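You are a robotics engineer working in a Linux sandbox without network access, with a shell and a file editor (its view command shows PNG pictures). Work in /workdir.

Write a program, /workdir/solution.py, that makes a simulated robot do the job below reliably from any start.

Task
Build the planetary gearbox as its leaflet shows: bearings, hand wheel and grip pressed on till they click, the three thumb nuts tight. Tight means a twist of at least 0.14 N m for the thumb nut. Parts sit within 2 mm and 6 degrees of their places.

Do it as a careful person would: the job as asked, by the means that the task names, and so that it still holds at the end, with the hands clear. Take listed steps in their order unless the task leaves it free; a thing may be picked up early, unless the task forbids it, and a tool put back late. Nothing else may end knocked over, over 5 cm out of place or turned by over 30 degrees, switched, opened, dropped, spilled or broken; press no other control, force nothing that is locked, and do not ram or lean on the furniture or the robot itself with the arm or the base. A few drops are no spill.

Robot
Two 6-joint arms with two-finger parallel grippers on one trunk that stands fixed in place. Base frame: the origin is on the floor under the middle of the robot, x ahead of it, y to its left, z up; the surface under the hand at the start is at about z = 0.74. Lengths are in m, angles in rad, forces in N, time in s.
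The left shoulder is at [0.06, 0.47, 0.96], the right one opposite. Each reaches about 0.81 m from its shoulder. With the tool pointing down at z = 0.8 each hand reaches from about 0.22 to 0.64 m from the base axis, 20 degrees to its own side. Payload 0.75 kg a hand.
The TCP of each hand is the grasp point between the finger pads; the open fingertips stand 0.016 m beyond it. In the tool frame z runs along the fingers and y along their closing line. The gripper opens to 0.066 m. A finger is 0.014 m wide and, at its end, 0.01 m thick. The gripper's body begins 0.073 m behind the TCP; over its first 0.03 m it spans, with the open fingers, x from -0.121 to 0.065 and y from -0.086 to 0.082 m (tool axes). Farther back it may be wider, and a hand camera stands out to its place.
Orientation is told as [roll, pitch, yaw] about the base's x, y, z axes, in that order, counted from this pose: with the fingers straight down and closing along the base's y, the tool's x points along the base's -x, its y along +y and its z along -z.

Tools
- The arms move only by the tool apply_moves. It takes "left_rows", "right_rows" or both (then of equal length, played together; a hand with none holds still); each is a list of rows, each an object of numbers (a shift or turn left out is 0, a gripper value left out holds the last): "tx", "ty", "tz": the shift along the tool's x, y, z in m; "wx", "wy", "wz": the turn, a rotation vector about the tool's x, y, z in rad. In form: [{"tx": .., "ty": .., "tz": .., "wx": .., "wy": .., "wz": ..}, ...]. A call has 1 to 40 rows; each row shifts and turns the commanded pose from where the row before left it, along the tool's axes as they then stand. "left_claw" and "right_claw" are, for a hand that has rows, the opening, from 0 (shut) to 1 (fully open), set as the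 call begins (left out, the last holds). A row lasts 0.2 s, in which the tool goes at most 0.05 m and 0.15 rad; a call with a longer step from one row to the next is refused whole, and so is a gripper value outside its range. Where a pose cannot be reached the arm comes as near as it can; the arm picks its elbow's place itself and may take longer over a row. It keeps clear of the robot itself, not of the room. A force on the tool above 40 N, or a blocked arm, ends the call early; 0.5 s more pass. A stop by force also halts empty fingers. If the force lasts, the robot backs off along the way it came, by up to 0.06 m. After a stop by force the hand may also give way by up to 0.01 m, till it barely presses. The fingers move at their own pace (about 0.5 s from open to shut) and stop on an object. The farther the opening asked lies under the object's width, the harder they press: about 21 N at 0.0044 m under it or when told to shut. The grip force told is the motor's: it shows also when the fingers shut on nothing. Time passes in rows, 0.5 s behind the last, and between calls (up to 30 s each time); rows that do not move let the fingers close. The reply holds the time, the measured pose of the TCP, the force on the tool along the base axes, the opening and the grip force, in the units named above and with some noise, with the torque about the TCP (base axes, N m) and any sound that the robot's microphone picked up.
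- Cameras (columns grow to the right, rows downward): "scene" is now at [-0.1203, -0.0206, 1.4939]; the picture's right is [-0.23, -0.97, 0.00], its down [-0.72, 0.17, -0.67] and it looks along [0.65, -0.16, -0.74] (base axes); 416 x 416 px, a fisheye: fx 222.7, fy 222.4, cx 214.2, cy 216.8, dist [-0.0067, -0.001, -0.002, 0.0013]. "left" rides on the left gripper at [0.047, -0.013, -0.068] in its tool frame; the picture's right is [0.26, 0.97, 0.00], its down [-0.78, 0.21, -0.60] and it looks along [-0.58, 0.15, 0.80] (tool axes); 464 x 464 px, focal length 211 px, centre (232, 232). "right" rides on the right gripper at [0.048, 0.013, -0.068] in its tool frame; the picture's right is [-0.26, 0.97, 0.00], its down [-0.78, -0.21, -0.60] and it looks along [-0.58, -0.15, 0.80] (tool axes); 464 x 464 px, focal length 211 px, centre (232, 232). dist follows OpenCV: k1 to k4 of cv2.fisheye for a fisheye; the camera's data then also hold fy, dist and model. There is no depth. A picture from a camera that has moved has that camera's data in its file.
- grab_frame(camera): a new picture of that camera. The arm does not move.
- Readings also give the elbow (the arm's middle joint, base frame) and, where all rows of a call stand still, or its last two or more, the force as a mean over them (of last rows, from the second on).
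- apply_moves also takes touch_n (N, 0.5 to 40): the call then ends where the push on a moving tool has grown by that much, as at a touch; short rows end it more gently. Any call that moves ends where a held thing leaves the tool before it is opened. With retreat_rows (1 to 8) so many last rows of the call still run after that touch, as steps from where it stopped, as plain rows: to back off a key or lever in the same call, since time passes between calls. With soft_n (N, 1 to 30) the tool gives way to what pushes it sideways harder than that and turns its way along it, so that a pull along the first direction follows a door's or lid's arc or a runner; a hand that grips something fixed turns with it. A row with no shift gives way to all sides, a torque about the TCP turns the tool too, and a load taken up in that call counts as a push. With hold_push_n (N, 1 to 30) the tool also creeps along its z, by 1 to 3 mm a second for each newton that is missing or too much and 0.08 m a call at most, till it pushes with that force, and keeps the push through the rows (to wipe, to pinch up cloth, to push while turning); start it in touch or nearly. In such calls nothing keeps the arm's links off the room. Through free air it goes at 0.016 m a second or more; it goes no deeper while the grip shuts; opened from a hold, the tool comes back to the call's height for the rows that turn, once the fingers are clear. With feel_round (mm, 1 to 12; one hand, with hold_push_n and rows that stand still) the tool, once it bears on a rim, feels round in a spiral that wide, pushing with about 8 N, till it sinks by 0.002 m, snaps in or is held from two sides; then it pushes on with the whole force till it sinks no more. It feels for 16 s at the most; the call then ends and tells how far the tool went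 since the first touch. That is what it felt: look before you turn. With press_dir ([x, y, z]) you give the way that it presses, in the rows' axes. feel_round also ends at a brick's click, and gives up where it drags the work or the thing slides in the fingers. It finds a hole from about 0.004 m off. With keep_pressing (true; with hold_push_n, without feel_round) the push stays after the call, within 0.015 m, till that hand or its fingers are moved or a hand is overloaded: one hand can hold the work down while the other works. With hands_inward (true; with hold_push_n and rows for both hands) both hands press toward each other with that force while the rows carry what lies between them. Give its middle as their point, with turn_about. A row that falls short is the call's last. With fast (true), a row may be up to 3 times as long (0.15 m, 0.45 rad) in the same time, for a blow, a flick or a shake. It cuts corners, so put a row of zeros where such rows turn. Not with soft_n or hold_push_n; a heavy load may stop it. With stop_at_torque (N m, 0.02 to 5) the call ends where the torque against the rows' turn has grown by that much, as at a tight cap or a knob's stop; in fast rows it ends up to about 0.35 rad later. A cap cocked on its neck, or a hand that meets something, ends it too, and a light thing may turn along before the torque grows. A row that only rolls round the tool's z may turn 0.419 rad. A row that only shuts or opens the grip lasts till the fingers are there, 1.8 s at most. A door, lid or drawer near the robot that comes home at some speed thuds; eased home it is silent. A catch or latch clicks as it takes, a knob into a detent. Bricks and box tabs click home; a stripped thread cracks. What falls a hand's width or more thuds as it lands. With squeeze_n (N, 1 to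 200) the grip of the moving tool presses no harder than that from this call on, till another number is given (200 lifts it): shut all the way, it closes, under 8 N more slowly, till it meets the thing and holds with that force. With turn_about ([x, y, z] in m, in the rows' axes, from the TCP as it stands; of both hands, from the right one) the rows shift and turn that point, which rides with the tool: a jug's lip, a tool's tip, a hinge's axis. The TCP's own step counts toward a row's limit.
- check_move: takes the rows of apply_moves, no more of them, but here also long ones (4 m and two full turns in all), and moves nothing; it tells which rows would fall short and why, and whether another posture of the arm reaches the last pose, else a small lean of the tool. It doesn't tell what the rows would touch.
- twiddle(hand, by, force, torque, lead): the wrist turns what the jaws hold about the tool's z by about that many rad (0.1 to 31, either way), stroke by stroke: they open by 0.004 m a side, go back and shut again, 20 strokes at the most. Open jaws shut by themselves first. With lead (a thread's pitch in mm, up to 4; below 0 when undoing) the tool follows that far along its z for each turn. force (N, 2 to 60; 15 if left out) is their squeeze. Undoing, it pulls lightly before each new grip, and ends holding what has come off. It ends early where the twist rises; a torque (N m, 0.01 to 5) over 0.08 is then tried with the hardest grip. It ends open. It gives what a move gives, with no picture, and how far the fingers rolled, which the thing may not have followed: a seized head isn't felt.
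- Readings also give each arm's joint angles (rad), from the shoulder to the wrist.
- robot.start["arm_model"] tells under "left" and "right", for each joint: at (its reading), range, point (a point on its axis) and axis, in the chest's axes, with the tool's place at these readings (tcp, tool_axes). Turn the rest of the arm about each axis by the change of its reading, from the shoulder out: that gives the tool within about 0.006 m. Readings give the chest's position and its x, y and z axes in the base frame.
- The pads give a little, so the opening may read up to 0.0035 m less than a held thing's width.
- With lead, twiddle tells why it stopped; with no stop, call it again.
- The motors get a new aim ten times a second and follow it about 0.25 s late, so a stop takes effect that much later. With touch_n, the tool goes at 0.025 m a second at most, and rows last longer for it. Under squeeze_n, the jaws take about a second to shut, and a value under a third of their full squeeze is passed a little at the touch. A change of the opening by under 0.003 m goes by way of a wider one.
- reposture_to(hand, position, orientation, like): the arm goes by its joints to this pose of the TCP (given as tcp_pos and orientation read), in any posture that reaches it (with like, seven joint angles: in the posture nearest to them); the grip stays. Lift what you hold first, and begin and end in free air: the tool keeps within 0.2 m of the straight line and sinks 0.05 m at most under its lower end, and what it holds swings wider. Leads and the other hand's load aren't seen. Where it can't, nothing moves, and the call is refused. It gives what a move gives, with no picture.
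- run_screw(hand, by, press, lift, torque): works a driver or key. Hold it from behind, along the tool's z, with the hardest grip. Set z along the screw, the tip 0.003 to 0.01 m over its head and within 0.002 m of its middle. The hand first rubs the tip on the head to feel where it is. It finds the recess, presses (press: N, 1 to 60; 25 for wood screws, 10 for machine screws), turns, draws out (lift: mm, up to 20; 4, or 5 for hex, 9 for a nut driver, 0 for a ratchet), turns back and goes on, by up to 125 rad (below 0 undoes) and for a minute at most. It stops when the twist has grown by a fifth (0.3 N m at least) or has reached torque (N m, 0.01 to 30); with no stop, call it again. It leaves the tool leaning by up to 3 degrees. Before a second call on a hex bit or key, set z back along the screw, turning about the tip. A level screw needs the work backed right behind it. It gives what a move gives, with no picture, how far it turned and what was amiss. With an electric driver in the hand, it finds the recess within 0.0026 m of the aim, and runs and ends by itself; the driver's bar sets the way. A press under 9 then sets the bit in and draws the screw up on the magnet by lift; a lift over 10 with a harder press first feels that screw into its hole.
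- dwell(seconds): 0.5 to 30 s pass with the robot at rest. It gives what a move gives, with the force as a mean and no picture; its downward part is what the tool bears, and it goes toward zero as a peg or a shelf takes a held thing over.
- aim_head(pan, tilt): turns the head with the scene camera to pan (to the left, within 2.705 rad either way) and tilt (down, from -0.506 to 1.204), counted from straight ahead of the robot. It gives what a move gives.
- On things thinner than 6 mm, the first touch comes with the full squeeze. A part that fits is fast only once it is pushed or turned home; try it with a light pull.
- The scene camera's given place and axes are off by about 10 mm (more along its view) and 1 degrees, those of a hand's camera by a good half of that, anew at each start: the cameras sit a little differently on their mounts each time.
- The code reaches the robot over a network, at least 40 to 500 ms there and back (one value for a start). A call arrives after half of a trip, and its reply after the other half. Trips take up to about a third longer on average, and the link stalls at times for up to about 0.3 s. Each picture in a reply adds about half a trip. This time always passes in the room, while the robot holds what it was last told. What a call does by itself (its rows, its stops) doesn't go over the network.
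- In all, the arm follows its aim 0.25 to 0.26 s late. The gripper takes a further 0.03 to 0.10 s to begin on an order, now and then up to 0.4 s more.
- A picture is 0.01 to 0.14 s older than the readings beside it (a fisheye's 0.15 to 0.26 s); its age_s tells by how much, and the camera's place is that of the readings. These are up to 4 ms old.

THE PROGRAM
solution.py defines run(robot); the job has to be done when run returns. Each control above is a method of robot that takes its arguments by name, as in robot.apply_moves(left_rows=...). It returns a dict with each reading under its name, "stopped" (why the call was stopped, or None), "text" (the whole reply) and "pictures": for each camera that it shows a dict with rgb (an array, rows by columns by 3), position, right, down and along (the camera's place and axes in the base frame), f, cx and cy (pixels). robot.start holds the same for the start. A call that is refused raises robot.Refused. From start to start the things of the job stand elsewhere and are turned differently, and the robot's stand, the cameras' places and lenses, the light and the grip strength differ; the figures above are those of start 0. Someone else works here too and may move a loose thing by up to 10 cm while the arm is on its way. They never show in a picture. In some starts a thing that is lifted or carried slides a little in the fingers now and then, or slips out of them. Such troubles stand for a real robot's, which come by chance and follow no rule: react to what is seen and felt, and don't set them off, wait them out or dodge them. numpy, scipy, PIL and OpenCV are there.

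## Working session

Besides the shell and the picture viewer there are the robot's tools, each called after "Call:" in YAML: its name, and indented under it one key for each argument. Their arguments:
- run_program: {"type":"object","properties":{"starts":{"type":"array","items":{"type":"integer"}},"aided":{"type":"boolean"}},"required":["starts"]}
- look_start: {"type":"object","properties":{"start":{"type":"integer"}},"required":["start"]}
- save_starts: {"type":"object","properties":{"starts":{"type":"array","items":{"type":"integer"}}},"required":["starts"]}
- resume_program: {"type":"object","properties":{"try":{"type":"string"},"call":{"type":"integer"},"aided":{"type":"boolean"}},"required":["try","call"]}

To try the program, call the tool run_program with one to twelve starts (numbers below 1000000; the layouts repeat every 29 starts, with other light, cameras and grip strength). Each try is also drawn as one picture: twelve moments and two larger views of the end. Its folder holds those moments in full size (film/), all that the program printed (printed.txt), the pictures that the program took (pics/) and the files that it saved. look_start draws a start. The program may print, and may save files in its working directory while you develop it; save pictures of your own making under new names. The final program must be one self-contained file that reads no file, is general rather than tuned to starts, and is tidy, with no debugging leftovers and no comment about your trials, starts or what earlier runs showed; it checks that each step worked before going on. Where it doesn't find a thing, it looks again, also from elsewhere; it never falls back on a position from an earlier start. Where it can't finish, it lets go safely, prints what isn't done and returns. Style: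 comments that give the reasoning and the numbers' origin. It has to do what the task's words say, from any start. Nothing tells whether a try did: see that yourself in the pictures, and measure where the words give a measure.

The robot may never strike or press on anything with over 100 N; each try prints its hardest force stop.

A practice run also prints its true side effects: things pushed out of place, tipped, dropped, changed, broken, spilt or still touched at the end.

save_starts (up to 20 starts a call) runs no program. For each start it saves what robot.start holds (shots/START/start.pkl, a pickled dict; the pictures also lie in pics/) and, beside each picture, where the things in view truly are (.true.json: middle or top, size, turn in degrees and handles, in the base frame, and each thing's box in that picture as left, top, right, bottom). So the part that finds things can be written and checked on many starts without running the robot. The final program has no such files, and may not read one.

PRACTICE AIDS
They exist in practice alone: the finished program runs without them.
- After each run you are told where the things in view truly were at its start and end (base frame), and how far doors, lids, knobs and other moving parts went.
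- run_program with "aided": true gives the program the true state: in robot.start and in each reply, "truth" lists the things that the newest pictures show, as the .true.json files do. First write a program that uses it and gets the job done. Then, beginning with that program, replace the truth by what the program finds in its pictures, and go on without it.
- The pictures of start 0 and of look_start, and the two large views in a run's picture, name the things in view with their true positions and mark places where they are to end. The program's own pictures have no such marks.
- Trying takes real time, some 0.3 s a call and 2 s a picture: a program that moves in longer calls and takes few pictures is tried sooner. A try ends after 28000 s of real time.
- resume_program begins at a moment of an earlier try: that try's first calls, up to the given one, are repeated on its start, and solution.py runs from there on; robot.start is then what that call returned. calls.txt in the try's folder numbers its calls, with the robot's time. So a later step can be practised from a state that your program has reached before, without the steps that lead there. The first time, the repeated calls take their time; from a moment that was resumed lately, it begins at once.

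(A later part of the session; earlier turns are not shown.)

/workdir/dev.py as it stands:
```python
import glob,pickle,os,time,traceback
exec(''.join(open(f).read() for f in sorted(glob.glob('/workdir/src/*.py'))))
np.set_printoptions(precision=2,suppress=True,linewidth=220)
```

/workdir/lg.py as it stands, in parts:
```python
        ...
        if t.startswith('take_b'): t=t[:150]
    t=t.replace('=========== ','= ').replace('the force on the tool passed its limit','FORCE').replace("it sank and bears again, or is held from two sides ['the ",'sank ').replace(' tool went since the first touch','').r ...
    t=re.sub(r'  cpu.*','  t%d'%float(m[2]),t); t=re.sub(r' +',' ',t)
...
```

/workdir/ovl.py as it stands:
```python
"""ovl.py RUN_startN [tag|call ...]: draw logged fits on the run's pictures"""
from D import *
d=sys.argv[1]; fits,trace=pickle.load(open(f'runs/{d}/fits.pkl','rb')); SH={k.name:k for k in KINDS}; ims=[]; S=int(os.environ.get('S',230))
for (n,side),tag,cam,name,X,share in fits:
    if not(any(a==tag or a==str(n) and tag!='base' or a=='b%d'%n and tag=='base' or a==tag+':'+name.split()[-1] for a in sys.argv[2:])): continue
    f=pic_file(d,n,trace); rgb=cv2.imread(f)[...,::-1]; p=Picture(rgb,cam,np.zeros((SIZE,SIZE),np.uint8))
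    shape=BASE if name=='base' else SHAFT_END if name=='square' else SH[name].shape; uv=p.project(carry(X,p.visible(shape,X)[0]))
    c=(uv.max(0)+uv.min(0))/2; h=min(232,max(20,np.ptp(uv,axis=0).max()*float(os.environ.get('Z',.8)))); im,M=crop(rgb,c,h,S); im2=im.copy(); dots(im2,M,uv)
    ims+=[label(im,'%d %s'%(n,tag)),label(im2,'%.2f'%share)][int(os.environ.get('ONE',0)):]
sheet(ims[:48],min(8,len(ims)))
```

Call:
run_program:
  starts: [3,10,12,15,17,31,36,37,40,42,45,47]
  aided: true

```text
start 3: the program ran to its end; ended at 1527 s after 1057 calls; force stops 2, the hardest at 40 N; side effects: gb nut2 is still touched; picture: runs/022_start3/film.png
truly, at the start (base frame, m): gearbox base middle [0.385, 0.005, 0.778], turned -90.0 degrees; sun gear middle [0.264, 0.121, 0.778], turned 146.0 degrees; planet gear middle [0.555, -0.35, 0.754], turned -109.0 degrees; planet gear middle [0.279, -0.357, 0.752], turned -171.0 degrees; planet gear middle [0.498, -0.221, 0.755], turned 77.0 degrees; ring gear middle [0.552, 0.245, 0.755], turned -101.0 degrees; three-armed carrier middle [0.553, 0.049, 0.753], turned -103.0 degrees; spacer middle [0.556, -0.221, 0.756], turned -93.0 degrees; spacer middle [0.553, -0.29, 0.756], turned -75.0 degrees; spacer middle [0.478, -0.156, 0.756], turned -96.0 degrees; ball bearing middle [0.41, -0.12, 0.758], turned -90.0 degrees; ball bearing middle [0.41, -0.176, 0.758], turned -90.0 degrees; ball bearing middle [0.41, -0.232, 0.758], turned -90.0 degrees; ball bearing middle [0.41, -0.288, 0.758], turned -90.0 degrees; thumb nut middle [0.373, 0.333, 0.755], turned -158.0 degrees; thumb nut middle [0.431, 0.335, 0.755], turned 106.0 degrees
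truly, at the end (base frame, m): gearbox base middle [0.364, 0.063, 0.778], turned -110.0 degrees; sun gear middle [0.364, 0.063, 0.794], turned 47.0 degrees; planet gear middle [0.335, 0.039, 0.767], turned -136.0 degrees; planet gear middle [0.357, 0.1, 0.767], turned 152.0 degrees; planet gear middle [0.399, 0.05, 0.767], turned -113.0 degrees; ring gear middle [0.363, 0.062, 0.767], turned -119.0 degrees; three-armed carrier middle [0.373, 0.059, 0.796], turned -110.0 degrees; spacer middle [0.357, 0.1, 0.783], turned 70.0 degrees; spacer middle [0.398, 0.05, 0.783], turned 40.0 degrees; ball bearing middle [0.399, 0.05, 0.772], turned 64.0 degrees; ball bearing middle [0.357, 0.1, 0.772], turned 123.0 degrees; ball bearing middle [0.335, 0.039, 0.772], turned 107.0 degrees; ball bearing middle [0.364, 0.063, 0.798], turned -154.0 degrees; thumb nut middle [0.399, 0.05, 0.809], turned -40.0 degrees; thumb nut middle [0.357, 0.1, 0.808], turned -140.0 degrees; hand wheel middle [0.421, 0.196, 0.759], turned 115.0 degrees

start 10: the program ran to its end; ended at 805 s after 494 calls; force stops 1, the hardest at 40 N; side effects: none; picture: runs/022_start10/film.png
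truly, at the start (base frame, m): gearbox base middle [0.392, -0.004, 0.778], turned -91.0 degrees; sun gear middle [0.327, 0.361, 0.779], turned -8.0 degrees; planet gear middle [0.598, -0.13, 0.755], turned -19.0 degrees; planet gear middle [0.274, -0.225, 0.752], turned -81.0 degrees; planet gear middle [0.53, -0.258, 0.755], turned -64.0 degrees; ring gear middle [0.513, 0.196, 0.755], turned -171.0 degrees; three-armed carrier middle [0.548, -0.027, 0.753], turned -91.0 degrees; spacer middle [0.26, -0.106, 0.748], turned 21.0 degrees; spacer middle [0.303, 0.106, 0.756], turned 177.0 degrees; spacer middle [0.584, -0.303, 0.756], turned 103.0 degrees; spacer middle [0.53, -0.189, 0.756], turned 7.0 degrees; ball bearing middle [0.415, -0.129, 0.758], turned -91.0 degrees; ball bearing middle [0.415, -0.185, 0.758], turned -91.0 degrees; ball bearing middle [0.414, -0.241, 0.758], turned -91.0 degrees; ball bearing middle [0.413, -0.297, 0.758], turned -91.0 degrees; thumb nut middle [0.356, -0.107, 0.755], turned -173.0 degrees
truly, at the end (base frame, m): gearbox base middle [0.392, -0.004, 0.778], turned -91.0 degrees; sun gear middle [0.392, -0.004, 0.794], turned -149.0 degrees; planet gear middle [0.373, 0.029, 0.767], turned 52.0 degrees; planet gear middle [0.431, -0.004, 0.767], turned 122.0 degrees; planet gear middle [0.372, -0.036, 0.767], turned -24.0 degrees; ring gear middle [0.513, 0.196, 0.755], turned -171.0 degrees; three-armed carrier middle [0.548, -0.027, 0.753], turned -91.0 degrees; spacer middle [0.26, -0.106, 0.748], turned 21.0 degrees; spacer middle [0.584, -0.303, 0.756], turned 103.0 degrees; spacer middle [0.53, -0.189, 0.756], turned 7.0 degrees; ball bearing middle [0.415, -0.129, 0.758], turned -91.0 degrees; ball bearing middle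 [0.415, -0.185, 0.758], turned -91.0 degrees; ball bearing middle [0.518, -0.268, 0.751], turned -123.0 degrees; ball bearing middle [0.429, -0.299, 0.755], turned -96.0 degrees; thumb nut middle [0.356, -0.107, 0.755], turned -173.0 degrees; hand wheel middle [0.521, 0.068, 0.759], turned -140.0 degrees

start 12: the program ran to its end; ended at 1776 s after 1207 calls; force stops 3, the hardest at 40 N; side effects: none; picture: runs/022_start12/film.png
truly, at the start (base frame, m): gearbox base middle [0.358, 0.05, 0.778], turned -15.0 degrees; sun gear middle [0.263, 0.189, 0.778], turned -161.0 degrees; planet gear middle [0.27, -0.141, 0.752], turned -82.0 degrees; planet gear middle [0.593, -0.034, 0.755], turned -22.0 degrees; planet gear middle [0.564, -0.114, 0.755], turned -175.0 degrees; ring gear middle [0.543, 0.315, 0.755], turned -107.0 degrees; three-armed carrier middle [0.506, 0.085, 0.753], turned -95.0 degrees; spacer middle [0.361, -0.246, 0.756], turned 101.0 degrees; spacer middle [0.33, -0.219, 0.756], turned 69.0 degrees; spacer middle [0.616, 0.11, 0.748], turned 140.0 degrees; spacer middle [0.615, 0.033, 0.748], turned -104.0 degrees; ball bearing middle [0.41, -0.07, 0.758], turned -90.0 degrees; ball bearing middle [0.41, -0.126, 0.758], turned -90.0 degrees; ball bearing middle [0.41, -0.182, 0.758], turned -90.0 degrees; ball bearing middle [0.41, -0.238, 0.758], turned -90.0 degrees; thumb nut middle [0.351, 0.214, 0.755], turned -40.0 degrees
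truly, at the end (base frame, m): gearbox base middle [0.356, 0.053, 0.778], turned -17.0 degrees; ring gear middle [0.356, 0.053, 0.767], turned 147.0 degrees; hand wheel middle [0.356, 0.053, 0.83], turned 63.0 degrees; crank grip middle [0.364, 0.069, 0.842], turned 89.0 degrees

start 15: the program ran to its end; ended at 1685 s after 1066 calls; force stops 0; side effects: none; picture: runs/022_start15/film.png
truly, at the start (base frame, m): gearbox base middle [0.385, 0.205, 0.778], turned -90.0 degrees; sun gear middle [0.287, 0.538, 0.782], turned -102.0 degrees; planet gear middle [0.511, -0.006, 0.755], turned -146.0 degrees; planet gear middle [0.604, 0.007, 0.754], turned 4.0 degrees; planet gear middle [0.297, -0.015, 0.755], turned 8.0 degrees; ring gear middle [0.529, 0.462, 0.755], turned 117.0 degrees; three-armed carrier middle [0.539, 0.205, 0.753], turned -90.0 degrees; spacer middle [0.624, 0.091, 0.748], turned -110.0 degrees; spacer middle [0.286, -0.164, 0.748], turned -139.0 degrees; spacer middle [0.382, -0.137, 0.756], turned 111.0 degrees; ball bearing middle [0.41, 0.08, 0.758], turned -90.0 degrees; ball bearing middle [0.41, 0.024, 0.758], turned -90.0 degrees; ball bearing middle [0.41, -0.032, 0.758], turned -90.0 degrees; ball bearing middle [0.41, -0.088, 0.758], turned -90.0 degrees; thumb nut middle [0.505, 0.287, 0.755], turned -77.0 degrees; thumb nut middle [0.27, 0.37, 0.748], turned 28.0 degrees
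truly, at the end (base frame, m): gearbox base middle [0.385, 0.205, 0.778], turned -90.0 degrees; sun gear middle [0.385, 0.205, 0.794], turned -158.0 degrees; planet gear middle [0.366, 0.237, 0.767], turned -106.0 degrees; planet gear middle [0.366, 0.173, 0.767], turned 37.0 degrees; planet gear middle [0.422, 0.205, 0.767], turned 37.0 degrees; ring gear middle [0.384, 0.205, 0.767], turned 88.0 degrees; three-armed carrier middle [0.394, 0.205, 0.796], turned -90.0 degrees; spacer middle [0.366, 0.238, 0.783], turned -46.0 degrees; spacer middle [0.422, 0.206, 0.783], turned -180.0 degrees; spacer middle [0.366, 0.173, 0.783], turned -137.0 degrees; spacer middle [0.382, -0.137, 0.756], turned 111.0 degrees; ball bearing middle [0.366, 0.173, 0.772], turned -107.0 degrees; ball bearing middle [0.366, 0.238, 0.772], turned -76.0 degrees; ball bearing middle [0.422, 0.205, 0.772], turned -81.0 degrees; ball bearing middle [0.385, 0.205, 0.799], turned -82.0 degrees; thumb nut middle [0.422, 0.205, 0.808], turned 89.0 degrees

start 17: the program ran to its end; ended at 2573 s after 1571 calls; force stops 3, the hardest at 40 N; side effects: none; picture: runs/022_start17/film.png
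truly, at the start (base frame, m): gearbox base middle [0.447, 0.038, 0.778], turned 85.0 degrees; sun gear middle [0.508, 0.379, 0.782], turned 33.0 degrees; planet gear middle [0.599, -0.277, 0.755], turned -9.0 degrees; planet gear middle [0.336, -0.2, 0.755], turned -123.0 degrees; planet gear middle [0.568, -0.137, 0.755], turned -3.0 degrees; ring gear middle [0.572, 0.255, 0.755], turned -90.0 degrees; three-armed carrier middle [0.611, -0.029, 0.753], turned 75.0 degrees; spacer middle [0.668, 0.206, 0.748], turned -121.0 degrees; spacer middle [0.312, 0.082, 0.747], turned -84.0 degrees; spacer middle [0.636, -0.166, 0.756], turned 50.0 degrees; spacer middle [0.369, -0.282, 0.756], turned -129.0 degrees; ball bearing middle [0.46, -0.07, 0.758], turned -90.0 degrees; ball bearing middle [0.46, -0.126, 0.758], turned -90.0 degrees; ball bearing middle [0.46, -0.182, 0.758], turned -90.0 degrees; ball bearing middle [0.46, -0.238, 0.758], turned -90.0 degrees; thumb nut middle [0.333, 0.267, 0.755], turned 91.0 degrees
truly, at the end (base frame, m): gearbox base middle [0.448, 0.038, 0.778], turned 85.0 degrees; sun gear middle [0.448, 0.038, 0.794], turned -163.0 degrees; ring gear middle [0.448, 0.038, 0.767], turned -84.0 degrees; three-armed carrier middle [0.612, -0.029, 0.753], turned 75.0 degrees; ball bearing middle [0.461, -0.238, 0.758], turned -90.0 degrees; thumb nut middle [0.607, 0.077, 0.755], turned -6.0 degrees; hand wheel middle [0.348, 0.325, 0.759], turned 1.0 degrees; crank grip middle [0.613, 0.124, 0.76], turned 129.0 degrees

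start 31: the program ran to its end; ended at 1421 s after 845 calls; force stops 4, the hardest at 48 N; side effects: gb cover is still touched; gb nut2 is still touched; picture: runs/022_start31/film.png
truly, at the start (base frame, m): gearbox base middle [0.402, 0.216, 0.778], turned -91.0 degrees; sun gear middle [0.281, 0.272, 0.778], turned -81.0 degrees; planet gear middle [0.561, 0.279, 0.755], turned 13.0 degrees; planet gear middle [0.376, -0.051, 0.755], turned 92.0 degrees; planet gear middle [0.479, -0.162, 0.747], turned 165.0 degrees; ring gear middle [0.544, 0.413, 0.755], turned -91.0 degrees; three-armed carrier middle [0.578, -0.085, 0.753], turned -60.0 degrees; spacer middle [0.355, 0.316, 0.756], turned -168.0 degrees; spacer middle [0.261, 0.008, 0.748], turned -133.0 degrees; spacer middle [0.322, 0.082, 0.756], turned 110.0 degrees; ball bearing middle [0.424, 0.091, 0.758], turned -91.0 degrees; ball bearing middle [0.423, 0.035, 0.758], turned -91.0 degrees; ball bearing middle [0.421, -0.021, 0.758], turned -91.0 degrees; ball bearing middle [0.42, -0.077, 0.758], turned -91.0 degrees; thumb nut middle [0.547, 0.52, 0.755], turned -7.0 degrees; thumb nut middle [0.47, 0.539, 0.755], turned -18.0 degrees
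truly, at the end (base frame, m): gearbox base middle [0.41, 0.186, 0.778], turned -59.0 degrees; sun gear middle [0.41, 0.186, 0.794], turned -98.0 degrees; planet gear middle [0.443, 0.206, 0.767], turned 42.0 degrees; planet gear middle [0.377, 0.205, 0.767], turned 159.0 degrees; planet gear middle [0.411, 0.149, 0.767], turned 158.0 degrees; ring gear middle [0.41, 0.187, 0.767], turned -90.0 degrees; three-armed carrier middle [0.418, 0.192, 0.796], turned -59.0 degrees; spacer middle [0.442, 0.206, 0.783], turned -149.0 degrees; spacer middle [0.378, 0.205, 0.783], turned -160.0 degrees; ball bearing middle [0.378, 0.205, 0.772], turned -48.0 degrees; ball bearing middle [0.443, 0.206, 0.772], turned -34.0 degrees; ball bearing middle [0.41, 0.187, 0.799], turned -57.0 degrees; thumb nut middle [0.443, 0.205, 0.809], turned 134.0 degrees; crank grip middle [0.269, 0.109, 0.753], turned 102.0 degrees; gearbox kit board middle [0.457, 0.215, 0.749], turned -91.0 degrees; gearbox leaflet middle [0.766, 0.173, 0.873], turned -88.0 degrees

start 36: the program ran to its end; ended at 2547 s after 1504 calls; force stops 0; side effects: none; picture: runs/022_start36/film.png
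truly, at the start (base frame, m): gearbox base middle [0.385, 0.105, 0.778], turned -90.0 degrees; sun gear middle [0.411, 0.297, 0.782], turned 47.0 degrees; planet gear middle [0.585, -0.17, 0.755], turned 134.0 degrees; planet gear middle [0.376, -0.258, 0.752], turned -1.0 degrees; planet gear middle [0.474, -0.299, 0.747], turned 83.0 degrees; ring gear middle [0.541, 0.297, 0.755], turned -69.0 degrees; three-armed carrier middle [0.53, 0.03, 0.753], turned 13.0 degrees; spacer middle [0.611, 0.076, 0.748], turned -77.0 degrees; spacer middle [0.353, -0.098, 0.756], turned 155.0 degrees; spacer middle [0.314, -0.242, 0.756], turned -89.0 degrees; ball bearing middle [0.41, -0.02, 0.758], turned -90.0 degrees; ball bearing middle [0.41, -0.076, 0.758], turned -90.0 degrees; ball bearing middle [0.41, -0.132, 0.758], turned -90.0 degrees; ball bearing middle [0.41, -0.188, 0.758], turned -90.0 degrees; thumb nut middle [0.31, -0.046, 0.755], turned 171.0 degrees; thumb nut middle [0.295, 0.302, 0.755], turned 57.0 degrees
truly, at the end (base frame, m): gearbox base middle [0.391, 0.091, 0.778], turned -131.0 degrees; sun gear middle [0.392, 0.091, 0.794], turned -26.0 degrees; planet gear middle [0.399, 0.128, 0.767], turned 86.0 degrees; planet gear middle [0.356, 0.079, 0.767], turned 85.0 degrees; ring gear middle [0.391, 0.091, 0.767], turned -156.0 degrees; three-armed carrier middle [0.393, 0.1, 0.796], turned -11.0 degrees; spacer middle [0.356, 0.079, 0.783], turned 142.0 degrees; ball bearing middle [0.356, 0.079, 0.772], turned -144.0 degrees; ball bearing middle [0.399, 0.128, 0.772], turned -65.0 degrees; thumb nut middle [0.356, 0.079, 0.809], turned -166.0 degrees; thumb nut middle [0.399, 0.128, 0.808], turned 72.0 degrees; thumb nut middle [0.42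, 0.066, 0.809], turned 27.0 degrees; hand wheel middle [0.392, 0.091, 0.83], turned 56.0 degrees; crank grip middle [0.402, 0.106, 0.842], turned -154.0 degrees; gearbox kit board middle [0.44, 0.106, 0.749], turned -90.0 degrees

start 37: the program ran to its end; ended at 2558 s after 1493 calls; force stops 4, the hardest at 40 N; side effects: none; picture: runs/022_start37/film.png
truly, at the start (base frame, m): gearbox base middle [0.394, -0.003, 0.778], turned -90.0 degrees; sun gear middle [0.335, 0.123, 0.782], turned -4.0 degrees; planet gear middle [0.45, -0.366, 0.752], turned -5.0 degrees; planet gear middle [0.33, -0.366, 0.752], turned 30.0 degrees; planet gear middle [0.553, -0.309, 0.755], turned -11.0 degrees; ring gear middle [0.547, 0.204, 0.755], turned -78.0 degrees; three-armed carrier middle [0.568, -0.056, 0.753], turned -171.0 degrees; spacer middle [0.404, -0.345, 0.756], turned -28.0 degrees; spacer middle [0.308, -0.309, 0.756], turned 111.0 degrees; ball bearing middle [0.42, -0.128, 0.758], turned -90.0 degrees; ball bearing middle [0.42, -0.184, 0.758], turned -90.0 degrees; ball bearing middle [0.42, -0.24, 0.758], turned -90.0 degrees; ball bearing middle [0.421, -0.296, 0.758], turned -90.0 degrees; thumb nut middle [0.27, 0.205, 0.747], turned -95.0 degrees; thumb nut middle [0.271, 0.042, 0.747], turned 11.0 degrees; hand wheel middle [0.358, 0.354, 0.758], turned -22.0 degrees
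truly, at the end (base frame, m): gearbox base middle [0.47, 0.035, 0.778], turned -35.0 degrees; sun gear middle [0.47, 0.036, 0.802], turned -50.0 degrees; planet gear middle [0.486, 0.001, 0.767], turned -14.0 degrees; ring gear middle [0.471, 0.037, 0.767], turned -62.0 degrees; three-armed carrier middle [0.474, 0.027, 0.796], turned -155.0 degrees; spacer middle [0.404, -0.345, 0.756], turned -28.0 degrees; spacer middle [0.486, 0.002, 0.783], turned -124.0 degrees; ball bearing middle [0.47, 0.036, 0.799], turned 146.0 degrees; ball bearing middle [0.486, 0.002, 0.772], turned 25.0 degrees; thumb nut middle [0.486, 0.001, 0.809], turned -122.0 degrees; hand wheel middle [0.359, 0.355, 0.757], turned -22.0 degrees; crank grip middle [0.545, -0.223, 0.76], turned 162.0 degrees

start 40: the program ran to its end; ended at 1791 s after 1242 calls; force stops 0; side effects: gb bearing2 is still touched; picture: runs/022_start40/film.png
truly, at the start (base frame, m): gearbox base middle [0.402, 0.144, 0.778], turned -89.0 degrees; sun gear middle [0.275, 0.439, 0.779], turned -12.0 degrees; planet gear middle [0.341, -0.145, 0.755], turned -91.0 degrees; planet gear middle [0.456, -0.332, 0.747], turned -59.0 degrees; planet gear middle [0.588, 0.019, 0.755], turned 128.0 degrees; ring gear middle [0.533, 0.452, 0.755], turned 177.0 degrees; three-armed carrier middle [0.501, 0.314, 0.753], turned 80.0 degrees; spacer middle [0.418, -0.275, 0.748], turned -10.0 degrees; spacer middle [0.42, -0.187, 0.756], turned 123.0 degrees; spacer middle [0.342, -0.241, 0.748], turned 69.0 degrees; spacer middle [0.57, -0.037, 0.756], turned 61.0 degrees; ball bearing middle [0.431, 0.02, 0.758], turned -89.0 degrees; ball bearing middle [0.432, -0.036, 0.758], turned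 -89.0 degrees; ball bearing middle [0.434, -0.092, 0.758], turned -89.0 degrees; ball bearing middle [0.435, -0.148, 0.758], turned -89.0 degrees; thumb nut middle [0.419, 0.253, 0.755], turned 30.0 degrees
truly, at the end (base frame, m): gearbox base middle [0.373, 0.126, 0.778], turned -28.0 degrees; sun gear middle [0.372, 0.126, 0.794], turned 10.0 degrees; planet gear middle [0.391, 0.159, 0.767], turned 18.0 degrees; planet gear middle [0.393, 0.094, 0.767], turned -124.0 degrees; planet gear middle [0.336, 0.124, 0.767], turned -78.0 degrees; ring gear middle [0.373, 0.126, 0.767], turned 164.0 degrees; three-armed carrier middle [0.377, 0.118, 0.796], turned -148.0 degrees; spacer middle [0.393, 0.094, 0.783], turned -150.0 degrees; spacer middle [0.39, 0.159, 0.783], turned -79.0 degrees; spacer middle [0.317, -0.322, 0.748], turned 44.0 degrees; ball bearing middle [0.393, 0.094, 0.772], turned -44.0 degrees; ball bearing middle [0.372, 0.126, 0.8], turned -148.0 degrees; ball bearing middle [0.39, 0.159, 0.772], turned 45.0 degrees; thumb nut middle [0.39, 0.159, 0.808], turned -162.0 degrees; thumb nut middle [0.393, 0.094, 0.808], turned -176.0 degrees; hand wheel middle [0.326, 0.27, 0.759], turned -75.0 degrees

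start 42: the program ran to its end; ended at 2041 s after 1291 calls; force stops 0; side effects: none; picture: runs/022_start42/film.png
truly, at the start (base frame, m): gearbox base middle [0.396, 0.124, 0.778], turned -93.0 degrees; sun gear middle [0.405, 0.245, 0.782], turned -90.0 degrees; planet gear middle [0.295, -0.25, 0.753], turned 161.0 degrees; planet gear middle [0.289, -0.062, 0.755], turned -100.0 degrees; planet gear middle [0.488, -0.297, 0.747], turned -21.0 degrees; ring gear middle [0.522, 0.305, 0.755], turned -90.0 degrees; three-armed carrier middle [0.575, 0.162, 0.753], turned -126.0 degrees; spacer middle [0.324, 0.228, 0.756], turned -24.0 degrees; spacer middle [0.35, -0.187, 0.756], turned 120.0 degrees; spacer middle [0.535, -0.229, 0.756], turned 60.0 degrees; ball bearing middle [0.41, -0.02, 0.758], turned -90.0 degrees; ball bearing middle [0.41, -0.076, 0.758], turned -90.0 degrees; ball bearing middle [0.41, -0.132, 0.758], turned -90.0 degrees; ball bearing middle [0.41, -0.188, 0.758], turned -90.0 degrees; thumb nut middle [0.266, 0.141, 0.747], turned 156.0 degrees; thumb nut middle [0.295, 0.34, 0.755], turned -62.0 degrees
truly, at the end (base frame, m): gearbox base middle [0.395, 0.124, 0.778], turned -94.0 degrees; sun gear middle [0.395, 0.124, 0.794], turned -110.0 degrees; planet gear middle [0.379, 0.158, 0.767], turned -20.0 degrees; planet gear middle [0.432, 0.121, 0.767], turned -69.0 degrees; planet gear middle [0.374, 0.093, 0.767], turned 28.0 degrees; ring gear middle [0.395, 0.124, 0.767], turned -118.0 degrees; three-armed carrier middle [0.404, 0.123, 0.796], turned -94.0 degrees; spacer middle [0.374, 0.093, 0.783], turned 146.0 degrees; ball bearing middle [0.373, 0.093, 0.772], turned -63.0 degrees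; thumb nut middle [0.374, 0.093, 0.809], turned 155.0 degrees; thumb nut middle [0.378, 0.158, 0.809], turned -54.0 degrees; thumb nut middle [0.432, 0.121, 0.809], turned 40.0 degrees; hand wheel middle [0.395, 0.124, 0.83], turned -12.0 degrees; crank grip middle [0.412, 0.12, 0.842], turned -180.0 degrees; gearbox kit board middle [0.44, 0.105, 0.749], turned -90.0 degrees

start 45: the program ran to its end; ended at 2482 s after 1608 calls; force stops 0; side effects: none; picture: runs/022_start45/film.png
truly, at the start (base frame, m): gearbox base middle [0.335, 0.016, 0.778], turned 54.0 degrees; sun gear middle [0.265, 0.241, 0.779], turned 36.0 degrees; planet gear middle [0.283, -0.142, 0.755], turned -114.0 degrees; planet gear middle [0.509, -0.28, 0.755], turned -142.0 degrees; planet gear middle [0.584, -0.214, 0.755], turned 36.0 degrees; ring gear middle [0.522, 0.205, 0.755], turned -90.0 degrees; three-armed carrier middle [0.574, 0.005, 0.753], turned -71.0 degrees; spacer middle [0.389, -0.375, 0.748], turned -133.0 degrees; spacer middle [0.375, -0.126, 0.756], turned 161.0 degrees; spacer middle [0.432, -0.36, 0.748], turned 112.0 degrees; spacer middle [0.492, -0.335, 0.756], turned -145.0 degrees; ball bearing middle [0.41, -0.12, 0.758], turned -90.0 degrees; ball bearing middle [0.41, -0.176, 0.758], turned -90.0 degrees; ball bearing middle [0.41, -0.232, 0.758], turned -90.0 degrees; ball bearing middle [0.41, -0.288, 0.758], turned -90.0 degrees; thumb nut middle [0.504, -0.079, 0.755], turned -4.0 degrees
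truly, at the end (base frame, m): gearbox base middle [0.334, 0.018, 0.778], turned 54.0 degrees; ring gear middle [0.334, 0.018, 0.767], turned -88.0 degrees; hand wheel middle [0.334, 0.018, 0.83], turned 47.0 degrees; crank grip middle [0.49, 0.236, 0.76], turned -115.0 degrees

start 47: the program ran to its end; ended at 1808 s after 946 calls; force stops 0; side effects: none; picture: runs/022_start47/film.png
truly, at the start (base frame, m): gearbox base middle [0.435, 0.105, 0.778], turned -90.0 degrees; sun gear middle [0.517, 0.416, 0.782], turned -169.0 degrees; planet gear middle [0.404, -0.066, 0.755], turned 37.0 degrees; planet gear middle [0.319, -0.147, 0.752], turned -53.0 degrees; planet gear middle [0.53, -0.154, 0.755], turned -103.0 degrees; ring gear middle [0.539, 0.291, 0.755], turned 176.0 degrees; three-armed carrier middle [0.631, 0.118, 0.753], turned -98.0 degrees; spacer middle [0.596, 0.194, 0.756], turned -52.0 degrees; spacer middle [0.625, -0.127, 0.756], turned -172.0 degrees; spacer middle [0.446, -0.273, 0.748], turned 129.0 degrees; spacer middle [0.369, -0.297, 0.748], turned 150.0 degrees; ball bearing middle [0.46, -0.02, 0.758], turned -90.0 degrees; ball bearing middle [0.46, -0.076, 0.758], turned -90.0 degrees; ball bearing middle [0.46, -0.132, 0.758], turned -90.0 degrees; ball bearing middle [0.46, -0.188, 0.758], turned -90.0 degrees; thumb nut middle [0.528, 0.001, 0.755], turned 5.0 degrees
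truly, at the end (base frame, m): gearbox base middle [0.449, 0.093, 0.778], turned -104.0 degrees; sun gear middle [0.449, 0.093, 0.794], turned 127.0 degrees; planet gear middle [0.485, 0.084, 0.767], turned 62.0 degrees; planet gear middle [0.423, 0.066, 0.767], turned -179.0 degrees; planet gear middle [0.438, 0.129, 0.767], turned -85.0 degrees; ring gear middle [0.449, 0.094, 0.767], turned 151.0 degrees; three-armed carrier middle [0.458, 0.091, 0.796], turned -104.0 degrees; spacer middle [0.485, 0.084, 0.783], turned -39.0 degrees; spacer middle [0.446, -0.273, 0.748], turned 129.0 degrees; spacer middle [0.438, 0.129, 0.783], turned -164.0 degrees; ball bearing middle [0.449, 0.093, 0.799], turned -104.0 degrees; ball bearing middle [0.485, 0.084, 0.772], turned -63.0 degrees; ball bearing middle [0.438, 0.129, 0.772], turned -55.0 degrees; thumb nut middle [0.528, 0.001, 0.755], turned 5.0 degrees; thumb nut middle [0.317, 0.112, 0.747], turned 7.0 degrees; thumb nut middle [0.485, 0.084, 0.809], turned 157.0 degrees
```

```bash
cd /workdir && for n in 3 10 12 15 17 31 36 37 40 42 45 47; do echo "== $n $(grep -c '=====' runs/022_start$n/out.txt) $(tail -1 runs/022_start$n/out.txt)"; awk '/^ *[0-9]+ +[0-9.]+ /{n=$1; next} {print n": "substr($0,1,75)}' runs/022_start$n/out.txt | sed 's/stopped in row//; s/the force on the tool passed its limit/FORCE/' | head -14 | tr '\n' ';'; echo; done
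```

```text
== 3 15 1057 1527.2  end cpu 92 wall 2864
1056: Traceback (most recent call last):;1056:   File "/workdir/harness.py", line 80, in main;1056:     try: dev.run(robot);1056:          ~~~~~~~^^^^^^^;1056:   File "<string>", line 1986, in run;1056:   File "/workdir/harness.py", line 39, in g;1056:     try: r=f(*a,**k);1056:            ~^^^^^^^^;1056:   File "<string>", line 1964, in build;1056:   File "<string>", line 1917, in finish;1056:   File "<string>", line 1891, in tighten;1056:   File "/workdir/harness.py", line 39, in g;1056:     try: r=f(*a,**k);1056:            ~^^^^^^^^;
== 10 5  494  805.2  end cpu 70 wall 1077
348: the ball bearing could not be lined up;397: the ball bearing could not be lined up;415: the ball bearing is no longer where it was;429: the ball bearing is no longer where it was;443: the ball bearing is no longer where it was;457: the ball bearing is no longer where it was;471: the ball bearing is no longer where it was;485: the ball bearing is no longer where it was;488: Stopped: the ball bearing could not be fitted. Not fitted: ball bearing, ba;
== 12 19 1207 1775.5  end cpu 113 wall 2837
217: the fingers did not get down beside the planet gear;578: the right arm was stopped:  9 (right hand): the force on the ;1018: the spacer is no longer where it was;1163: the fingers' opening does not fit the grip;
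== 15 15 1066 1684.5  end cpu 98 wall 2386
141: the planet gear is no longer where it was;233: the fingers' opening does not fit the planet gear;896: the left arm was stopped:  9 (left hand): the held thing left;930: the fingers did not get down beside the thumb nut;954: the fingers did not get down beside the thumb nut;976: the fingers did not get down beside the thumb nut;992: the fingers did not get down beside the thumb nut;1014: the fingers did not get down beside the thumb nut;1038: the fingers did not get down beside the thumb nut;1060: the fingers did not get down beside the thumb nut;1060: Stopped: the thumb nut could not be fitted. Not fitted: thumb nut, thumb nu;
== 17 12 1571 2572.7  end cpu 309 wall 3319
433: the fingers did not get down beside the spacer;475: the spacer has turned in the fingers;488: the spacer is no longer where it was;527: the spacer has turned in the fingers;609: the spacer is no longer where it was;815: the spacer could not be brought into a hold that suits its seat;939: the spacer could not be brought into a hold that suits its seat;983: the fingers' opening does not fit the spacer;987: the fingers' opening does not fit the spacer;1096: no hand can get at this carrier;1163: no hand can get at this carrier;1230: no hand can get at this carrier;1297: no hand can get at this carrier;1364: no hand can get at this carrier;
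== 31 14  845 1421.3  end cpu 78 wall 2196
142: the sun gear would not go on;360: the left arm was stopped:  10 (left hand): the force on the t;842: Traceback (most recent call last):;842:   File "/workdir/harness.py", line 80, in main;842:     try: dev.run(robot);842:          ~~~~~~~^^^^^^^;842:   File "<string>", line 1986, in run;842:   File "/workdir/harness.py", line 39, in g;842:     try: r=f(*a,**k);842:            ~^^^^^^^^;842:   File "<string>", line 1964, in build;842:   File "<string>", line 1917, in finish;842:   File "<string>", line 1891, in tighten;842:   File "/workdir/harness.py", line 39, in g;
== 36 19 1504 2546.5  end cpu 159 wall 3912
388: the ball bearing has turned in the fingers;1214: the spacer could not be lined up;1342: the grip could not be lined up;1381: the grip could not be lined up;1422: the grip could not be lined up;1462: the grip could not be lined up;
== 37 16 1493 2557.4  end cpu 154 wall 3951
307: the fingers' opening does not fit the planet gear;312: the fingers' opening does not fit the planet gear;1140: the thumb nut could not be lined up;1214: the thumb nut could not be lined up;1429: Stopped: no thumb nut was found. Not fitted: thumb nut, spacer, hand wheel,;
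== 40 16 1242 1790.5  end cpu 128 wall 2914
332: the left arm was stopped:  4 (left hand): the held thing left;618: the spacer is no longer where it was;724: the spacer could not be lined up;803: the left arm was stopped:  12 (left hand): the held thing lef;1241: Traceback (most recent call last):;1241:   File "/workdir/harness.py", line 80, in main;1241:     try: dev.run(robot);1241:          ~~~~~~~^^^^^^^;1241:   File "<string>", line 1986, in run;1241:   File "/workdir/harness.py", line 39, in g;1241:     try: r=f(*a,**k);1241:            ~^^^^^^^^;1241:   File "<string>", line 1964, in build;1241:   File "<string>", line 1917, in finish;
== 42 19 1291 2040.7  end cpu 121 wall 3114
1185: the fingers' opening does not fit the grip;1209: the fingers' opening does not fit the grip;
== 45 19 1608 2481.7  end cpu 147 wall 3548
635: the thumb nut has turned in the fingers;868: the right arm was stopped:  11 (right hand): the held thing l;1146: the base does not show where it was;1153: the base does not show where it was;1160: the base does not show where it was;1167: the base does not show where it was;1215: the fingers' opening does not fit the grip;1341: the grip could not be lined up;1391: the grip could not be lined up;1429: the grip could not be lined up;1473: the grip could not be lined up;1516: the grip could not be lined up;1557: the grip could not be lined up;1596: the grip could not be lined up;
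== 47 14  946 1808.1  end cpu 104 wall 2512
154: the fingers did not get down beside the planet gear;943: Traceback (most recent call last):;943:   File "/workdir/harness.py", line 80, in main;943:     try: dev.run(robot);943:          ~~~~~~~^^^^^^^;943:   File "<string>", line 1986, in run;943:   File "/workdir/harness.py", line 39, in g;943:     try: r=f(*a,**k);943:            ~^^^^^^^^;943:   File "<string>", line 1964, in build;943:   File "<string>", line 1917, in finish;943:   File "<string>", line 1891, in tighten;943:   File "/workdir/harness.py", line 39, in g;943:     try: r=f(*a,**k);
```

```bash
cd /workdir && tail -4 runs/022_start3/out.txt | cut -c1-150; sed -i 's/t\[1\].get(.squeeze_n.)==200)/t[1].get("squeeze_n")==200)/' harness.py; for n in 12 42 3; do echo == $n; grep "stroke\|twist\|down lean" runs/022_start$n/out.txt | cut -c1-5,14-140 | sed 's/q5 [-0-9.]* //; s/\[(\(.*\))\]/B\1/' | head -32; done
```

```text
  File "<string>", line 1876, in twist
ValueError: max() iterable argument is empty

1057 1527.2  end cpu 92 wall 2864
== 12
 767  down lean 0.00 above 6.8 z75.8 w29.9 Tz -0.03 Fz 4.4 T(385,24 r37 f60 y-174 t0) B358, 50, -15.0
 772  stroke 0 z73.9 w23.6 Tz 0.05 Fz -0.1 T(385,24 r37 f59 y-139 t0) B358, 50, -15.0
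 778  stroke 1 z73.0 w23.4 Tz 0.07 Fz 0.7 T(385,24 r37 f58 y-109 t0) B358, 50, -15.0
 784  stroke 2 z71.7 w23.4 Tz 0.05 Fz 0.3 T(385,24 r38 f57 y-78 t0) B358, 51, -15.0
 790  stroke 3 z70.9 w23.5 Tz -0.01 Fz 2.2 T(385,24 r38 f56 y-49 t0) B358, 51, -15.0
 796  stroke 4 z69.5 w23.5 Tz 0.03 Fz -0.5 T(384,24 r37 f55 y-19 t0) B358, 51, -15.0
 802  stroke 5 z69.3 w23.9 Tz 0.12 Fz 0.6 T(384,24 r37 f54 y42 t0) B358, 51, -16.0
 810  twist > 0.28 [0.23, 0.27, 0.23, 0.28, 0.28] 
 811  twisted z68.3 w23.3 Tz 0.28 Fz 2.7 T(385,24 r38 f54 y32 t0) B358, 51, -15.0
 856  down lean 0.00 above 7.5 z76.9 w30.0 Tz -0.02 Fz 5.8 T(-) B358, 51, -15.0
 861  stroke 0 z75.5 w23.6 Tz 0.0 Fz 2.8 T(-) B358, 52, -15.0
 867  stroke 1 z73.7 w23.7 Tz -0.03 Fz 1.9 T(-) B358, 52, -15.0
 873  stroke 2 z73.1 w23.3 Tz 0.03 Fz 1.2 T(-) B358, 52, -15.0
 879  stroke 3 z72.1 w23.5 Tz 0.03 Fz 1.7 T(-) B358, 52, -15.0
 885  stroke 4 z71.0 w23.6 Tz 0.03 Fz 1.6 T(-) B358, 52, -15.0
 891  stroke 5 z70.4 w24.3 Tz 0.05 Fz 1.8 T(-) B358, 52, -15.0
 897  stroke 6 z69.3 w24.7 Tz 0.12 Fz 1.1 T(-) B358, 52, -15.0
 911  twist > 0.37 [0.23, 0.12, 0.14, 0.18, 0.19, 0.38, 0.24, 0.37, 0.27, 0.34, 0.41] 
 912  twisted z69.1 w23.0 Tz 0.41 Fz 2.6 T(-) B358, 52, -15.0
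 959  down lean 0.00 above 7.4 z77.5 w31.0 Tz 0.01 Fz 5.2 T(-) B358, 52, -15.0
 964  stroke 0 z75.3 w23.8 Tz 0.03 Fz -0.7 T(321,43 r38 f59 y-83 t0) B358, 53, -15.0
 970  stroke 1 z73.5 w23.7 Tz 0.06 Fz 0.8 T(321,43 r37 f58 y-52 t0) B357, 53, -16.0
 976  stroke 2 z72.7 w23.7 Tz 0.07 Fz 0.1 T(-) B357, 53, -16.0
 982  stroke 3 z71.9 w24.1 Tz -0.02 Fz 1.9 T(-) B357, 53, -16.0
 988  stroke 4 z70.6 w23.6 Tz -0.07 Fz 2.1 T(-) B357, 53, -16.0
 994  stroke 5 z70.0 w23.9 Tz 0.14 Fz 0.2 T(-) B357, 53, -16.0
1000  stroke 6 z70.1 w24.1 Tz 0.04 Fz 1.0 T(-) B356, 53, -17.0
1005  twist > 0.28 [0.28, 0.3] 
1006  twisted z69.8 w22.9 Tz 0.3 Fz 2.8 T(-) B356, 53, -17.0
== 42
 724  down lean 0.00 above 6.8 z76.6 w30.8 Tz 0.06 Fz 6.2 T(434,122 r37 f60 y-164 t0) B397, 124, -93.0
 729  stroke 0 z75.3 w23.6 Tz 0.06 Fz 0.9 T(434,122 r37 f59 y-129 t0) B397, 124, -93.0
 735  stroke 1 z74.2 w23.5 Tz 0.04 Fz -0.4 T(434,122 r37 f58 y-100 t0) B397, 124, -93.0
 741  stroke 2 z72.9 w23.8 Tz 0.08 Fz 1.4 T(434,123 r37 f57 y-70 t0) B397, 124, -93.0
 747  stroke 3 z71.9 w23.6 Tz 0.02 Fz -0.4 T(434,123 r38 f56 y-40 t0) B396, 124, -93.0
 753  stroke 4 z71.1 w23.2 Tz 0.01 Fz -0.5 T(434,123 r38 f55 y-10 t0) B396, 124, -92.0
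 759  stroke 5 z69.6 w23.4 Tz 0.16 Fz -0.6 T(434,123 r38 f54 y51 t0) B396, 125, -92.0
 767  twist > 0.32 [0.24, 0.27, 0.26, 0.32, 0.32] 
 768  twisted z69.4 w23.3 Tz 0.32 Fz 0.6 T(434,123 r38 f54 y42 t0) B396, 125, -92.0
 811  down lean 0.00 above 6.9 z75.6 w30.0 Tz 0.05 Fz 6.0 T(-) B397, 125, -92.0
 816  stroke 0 z74.6 w23.5 Tz 0.04 Fz -0.2 T(379,158 r38 f59 y139 t0) B397, 125, -92.0
 822  stroke 1 z73.6 w23.5 Tz 0.1 Fz 1.5 T(379,158 r37 f58 y172 t0) B396, 125, -92.0
 828  stroke 2 z72.8 w23.7 Tz 0.13 Fz 1.6 T(379,158 r37 f57 y-152 t0) B396, 125, -92.0
 834  stroke 3 z71.7 w23.6 Tz 0.05 Fz -0.5 T(379,158 r37 f56 y-102 t0) B396, 125, -92.0
 840  stroke 4 z70.9 w23.4 Tz 0.09 Fz -0.8 T(379,158 r37 f55 y-71 t0) B396, 125, -92.0
 846  stroke 5 z70.4 w23.8 Tz 0.12 Fz 0.5 T(379,158 r37 f54 y-38 t0) B396, 125, -92.0
 861  twist > 0.31 [0.16, 0.16, 0.16, 0.21, 0.21, 0.25, 0.24, 0.32, 0.26, 0.14, 0.31, 0.37] 
 862  twisted z69.9 w23.3 Tz 0.37 Fz 0.1 T(-) B396, 125, -92.0
 966  down lean 0.00 above 6.7 z77.0 w30.2 Tz 0.05 Fz 4.8 T(377,92 r38 f61 y19 t0) B397, 124, -92.0
 971  stroke 0 z76.0 w23.5 Tz -0.01 Fz 3.5 T(374,93 r37 f59 y72 t0) B395, 124, -94.0
 977  stroke 1 z75.2 w23.7 Tz 0.04 Fz -0.1 T(374,93 r37 f58 y104 t0) B395, 124, -94.0
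 983  stroke 2 z74.0 w23.8 Tz -0.04 Fz 1.2 T(374,93 r37 f57 y140 t0) B395, 124, -94.0
 989  stroke 3 z72.5 w24.1 Tz 0.02 Fz 3.6 T(374,93 r37 f56 y177 t0) B395, 124, -94.0
 995  stroke 4 z71.7 w23.4 Tz 0.02 Fz 1.1 T(374,93 r37 f55 y-137 t0) B395, 124, -94.0
1001  stroke 5 z70.7 w23.9 Tz 0.1 Fz 0.2 T(374,93 r37 f54 y-104 t0) B395, 124, -94.0
1018  twist > 0.04 [0.01, 0.07, -0.01, 0.0, 0.04, 0.0, 0.16, 0.0, 0.01, 0.16, -0.02, -0.03, 0.01, 0.03] 
1019  twisted z71.1 w23.5 Tz 0.03 Fz 2.7 T(374,93 r37 f54 y-136 t0) B395, 124, -94.0
1025  stroke 6 z70.7 w23.6 Tz -0.02 Fz 0.4 T(374,93 r37 f54 y161 t0) B395, 124, -94.0
1041  twist > 0.31 [0.27, 0.28, 0.23, 0.19, 0.2, 0.17, 0.15, 0.15, 0.22, 0.27, 0.27, 0.31, 0.32] 
1042  twisted z70.2 w23.0 Tz 0.32 Fz -0.1 T(374,93 r37 f54 y155 t0) B395, 124, -94.0
== 3
 764  down lean 0.00 above 6.7 z76.4 w30.0 Tz 0.03 Fz 4.9 T(423,5 r37 f60 y139 t0) B386, 5, -90.0
 769  stroke 0 z71.8 w23.5 Tz 0.01 Fz 0.3 T(423,7 r37 f59 y164 t0) B386, 6, -89.0
 775  stroke 1 z69.8 w24.5 Tz 0.09 Fz 0.1 T(424,8 r38 f58 y-149 t0) B386, 7, -89.0
 781  stroke 2 z68.0 w0.1 Tz 0.08 Fz -1.9 T(429,-1 r38 f58 y-148 t0) B391, 2, -95.0
 798  down lean 0.05 above 4.5 z75.7 w29.9 Tz 0.02 Fz 5.1 T(429,-1 r38 f58 y-148 t0) B391, 2, -94.0
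 803  stroke 0 z72.0 w23.8 Tz 0.02 Fz 0.1 T(429,-1 r38 f57 y-106 t0) B391, 2, -94.0
 809  stroke 1 z71.2 w23.6 Tz 0.05 Fz 1.6 T(429,0 r37 f56 y-76 t0) B392, 3, -94.0
 815  stroke 2 z69.5 w23.8 Tz 0.05 Fz -0.3 T(429,1 r37 f55 y-47 t0) B392, 3, -94.0
 821  stroke 3 z65.8 w0.0 Tz 0.01 Fz -0.8 T(434,-10 r38 f55 y-54 t0) B397, -3, -100.0
 842  down lean 0.00 above 0.4 z73.5 w30.9 Tz 0.07 Fz 5.6 T(434,-11 r37 f55 y-70 t0) B398, -3, -101.0
 847  stroke 0 z64.0 w13.8 Tz 0.05 Fz 0.2 T(445,1 r37 f54 y-168 t0) B408, 1, -91.0
 864  down lean 0.10 above 0.5 z72.1 w30.7 Tz 0.05 Fz 2.0 T(445,1 r37 f54 y-168 t0) B408, 1, -91.0
 869  stroke 0 z71.2 w23.9 Tz 0.05 Fz 0.8 T(446,-2 r37 f54 y-12 t0) B409, 0, -93.0
 884  twist > 0.30 [0.19, 0.22, 0.25, 0.26, 0.21, 0.17, 0.14, 0.23, 0.22, 0.23, 0.3, 0.36] 
 885  twisted z70.3 w22.6 Tz 0.36 Fz 6.3 T(446,-2 r37 f53 y-23 t0) B409, 0, -93.0
 931  down lean 0.00 above 7.2 z75.8 w30.0 Tz 0.05 Fz 5.1 T(392,33 r37 f61 y107 t0) B409, 0, -93.0
 936  stroke 0 z72.0 w24.1 Tz 0.01 Fz 4.3 T(392,33 r37 f59 y141 t0) B409, 0, -93.0
 942  stroke 1 z71.1 w23.9 Tz 0.0 Fz -0.4 T(392,33 r37 f58 y177 t0) B409, 0, -93.0
 948  stroke 2 z70.0 w23.9 Tz 0.03 Fz 3.8 T(391,34 r37 f57 y-138 t0) B408, 1, -93.0
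 954  stroke 3 z69.5 w23.7 Tz -0.02 Fz 2.8 T(391,34 r37 f56 y-105 t0) B408, 1, -93.0
 960  stroke 4 z68.4 w23.5 Tz 0.81 Fz 3.8 T(396,42 r38 f55 y-64 t0) B390, 4, -128.0
 966  stroke 5 z70.0 w6.4 Tz 0.1 Fz 5.9 T(420,18 r37 f54 y-39 t0) B385, 31, -110.0
 982  down lean 0.00 above 1.4 z74.4 w30.7 Tz 0.0 Fz 5.1 T(379,68 r37 f55 y-100 t0) B385, 31, -110.0
 987  stroke 0 z71.5 w24.1 Tz 0.01 Fz 0.4 T(379,68 r37 f54 y-64 t0) B385, 31, -110.0
1004  twist > 0.11 [0.07, 0.11, 0.11, 0.07, 0.07, 0.08, 0.01, 0.04, 0.04, 0.06, 0.06, 0.06, 0.05, 0.04] 
1005  twisted z71.0 w23.1 Tz 0.04 Fz 5.8 T(379,68 r37 f54 y-96 t0) B385, 31, -110.0
1011  stroke 1 z72.4 w8.5 Tz 0.01 Fz 0.6 T(370,77 r37 f54 y-129 t0) B380, 41, -105.0
1027  down lean 0.00 above 0.2 z73.3 w30.9 Tz 0.04 Fz 4.7 T(370,77 r37 f54 y-129 t0) B380, 41, -105.0
1032  stroke 0 z73.1 w13.0 Tz -0.01 Fz 1.3 T(363,83 r38 f53 y-131 t0) B374, 47, -102.0
1049  down lean 0.00 above 0.5 z71.3 w30.1 Tz 0.03 Fz 4.8 T(363,83 r38 f53 y-131 t0) B374, 47, -102.0
1054  stroke 0 z68.9 w24.3 Tz 0.03 Fz 0.9 T(361,84 r37 f53 y-145 t0) B364, 47, -115.0
  Filng>", line 1876, in twist
```

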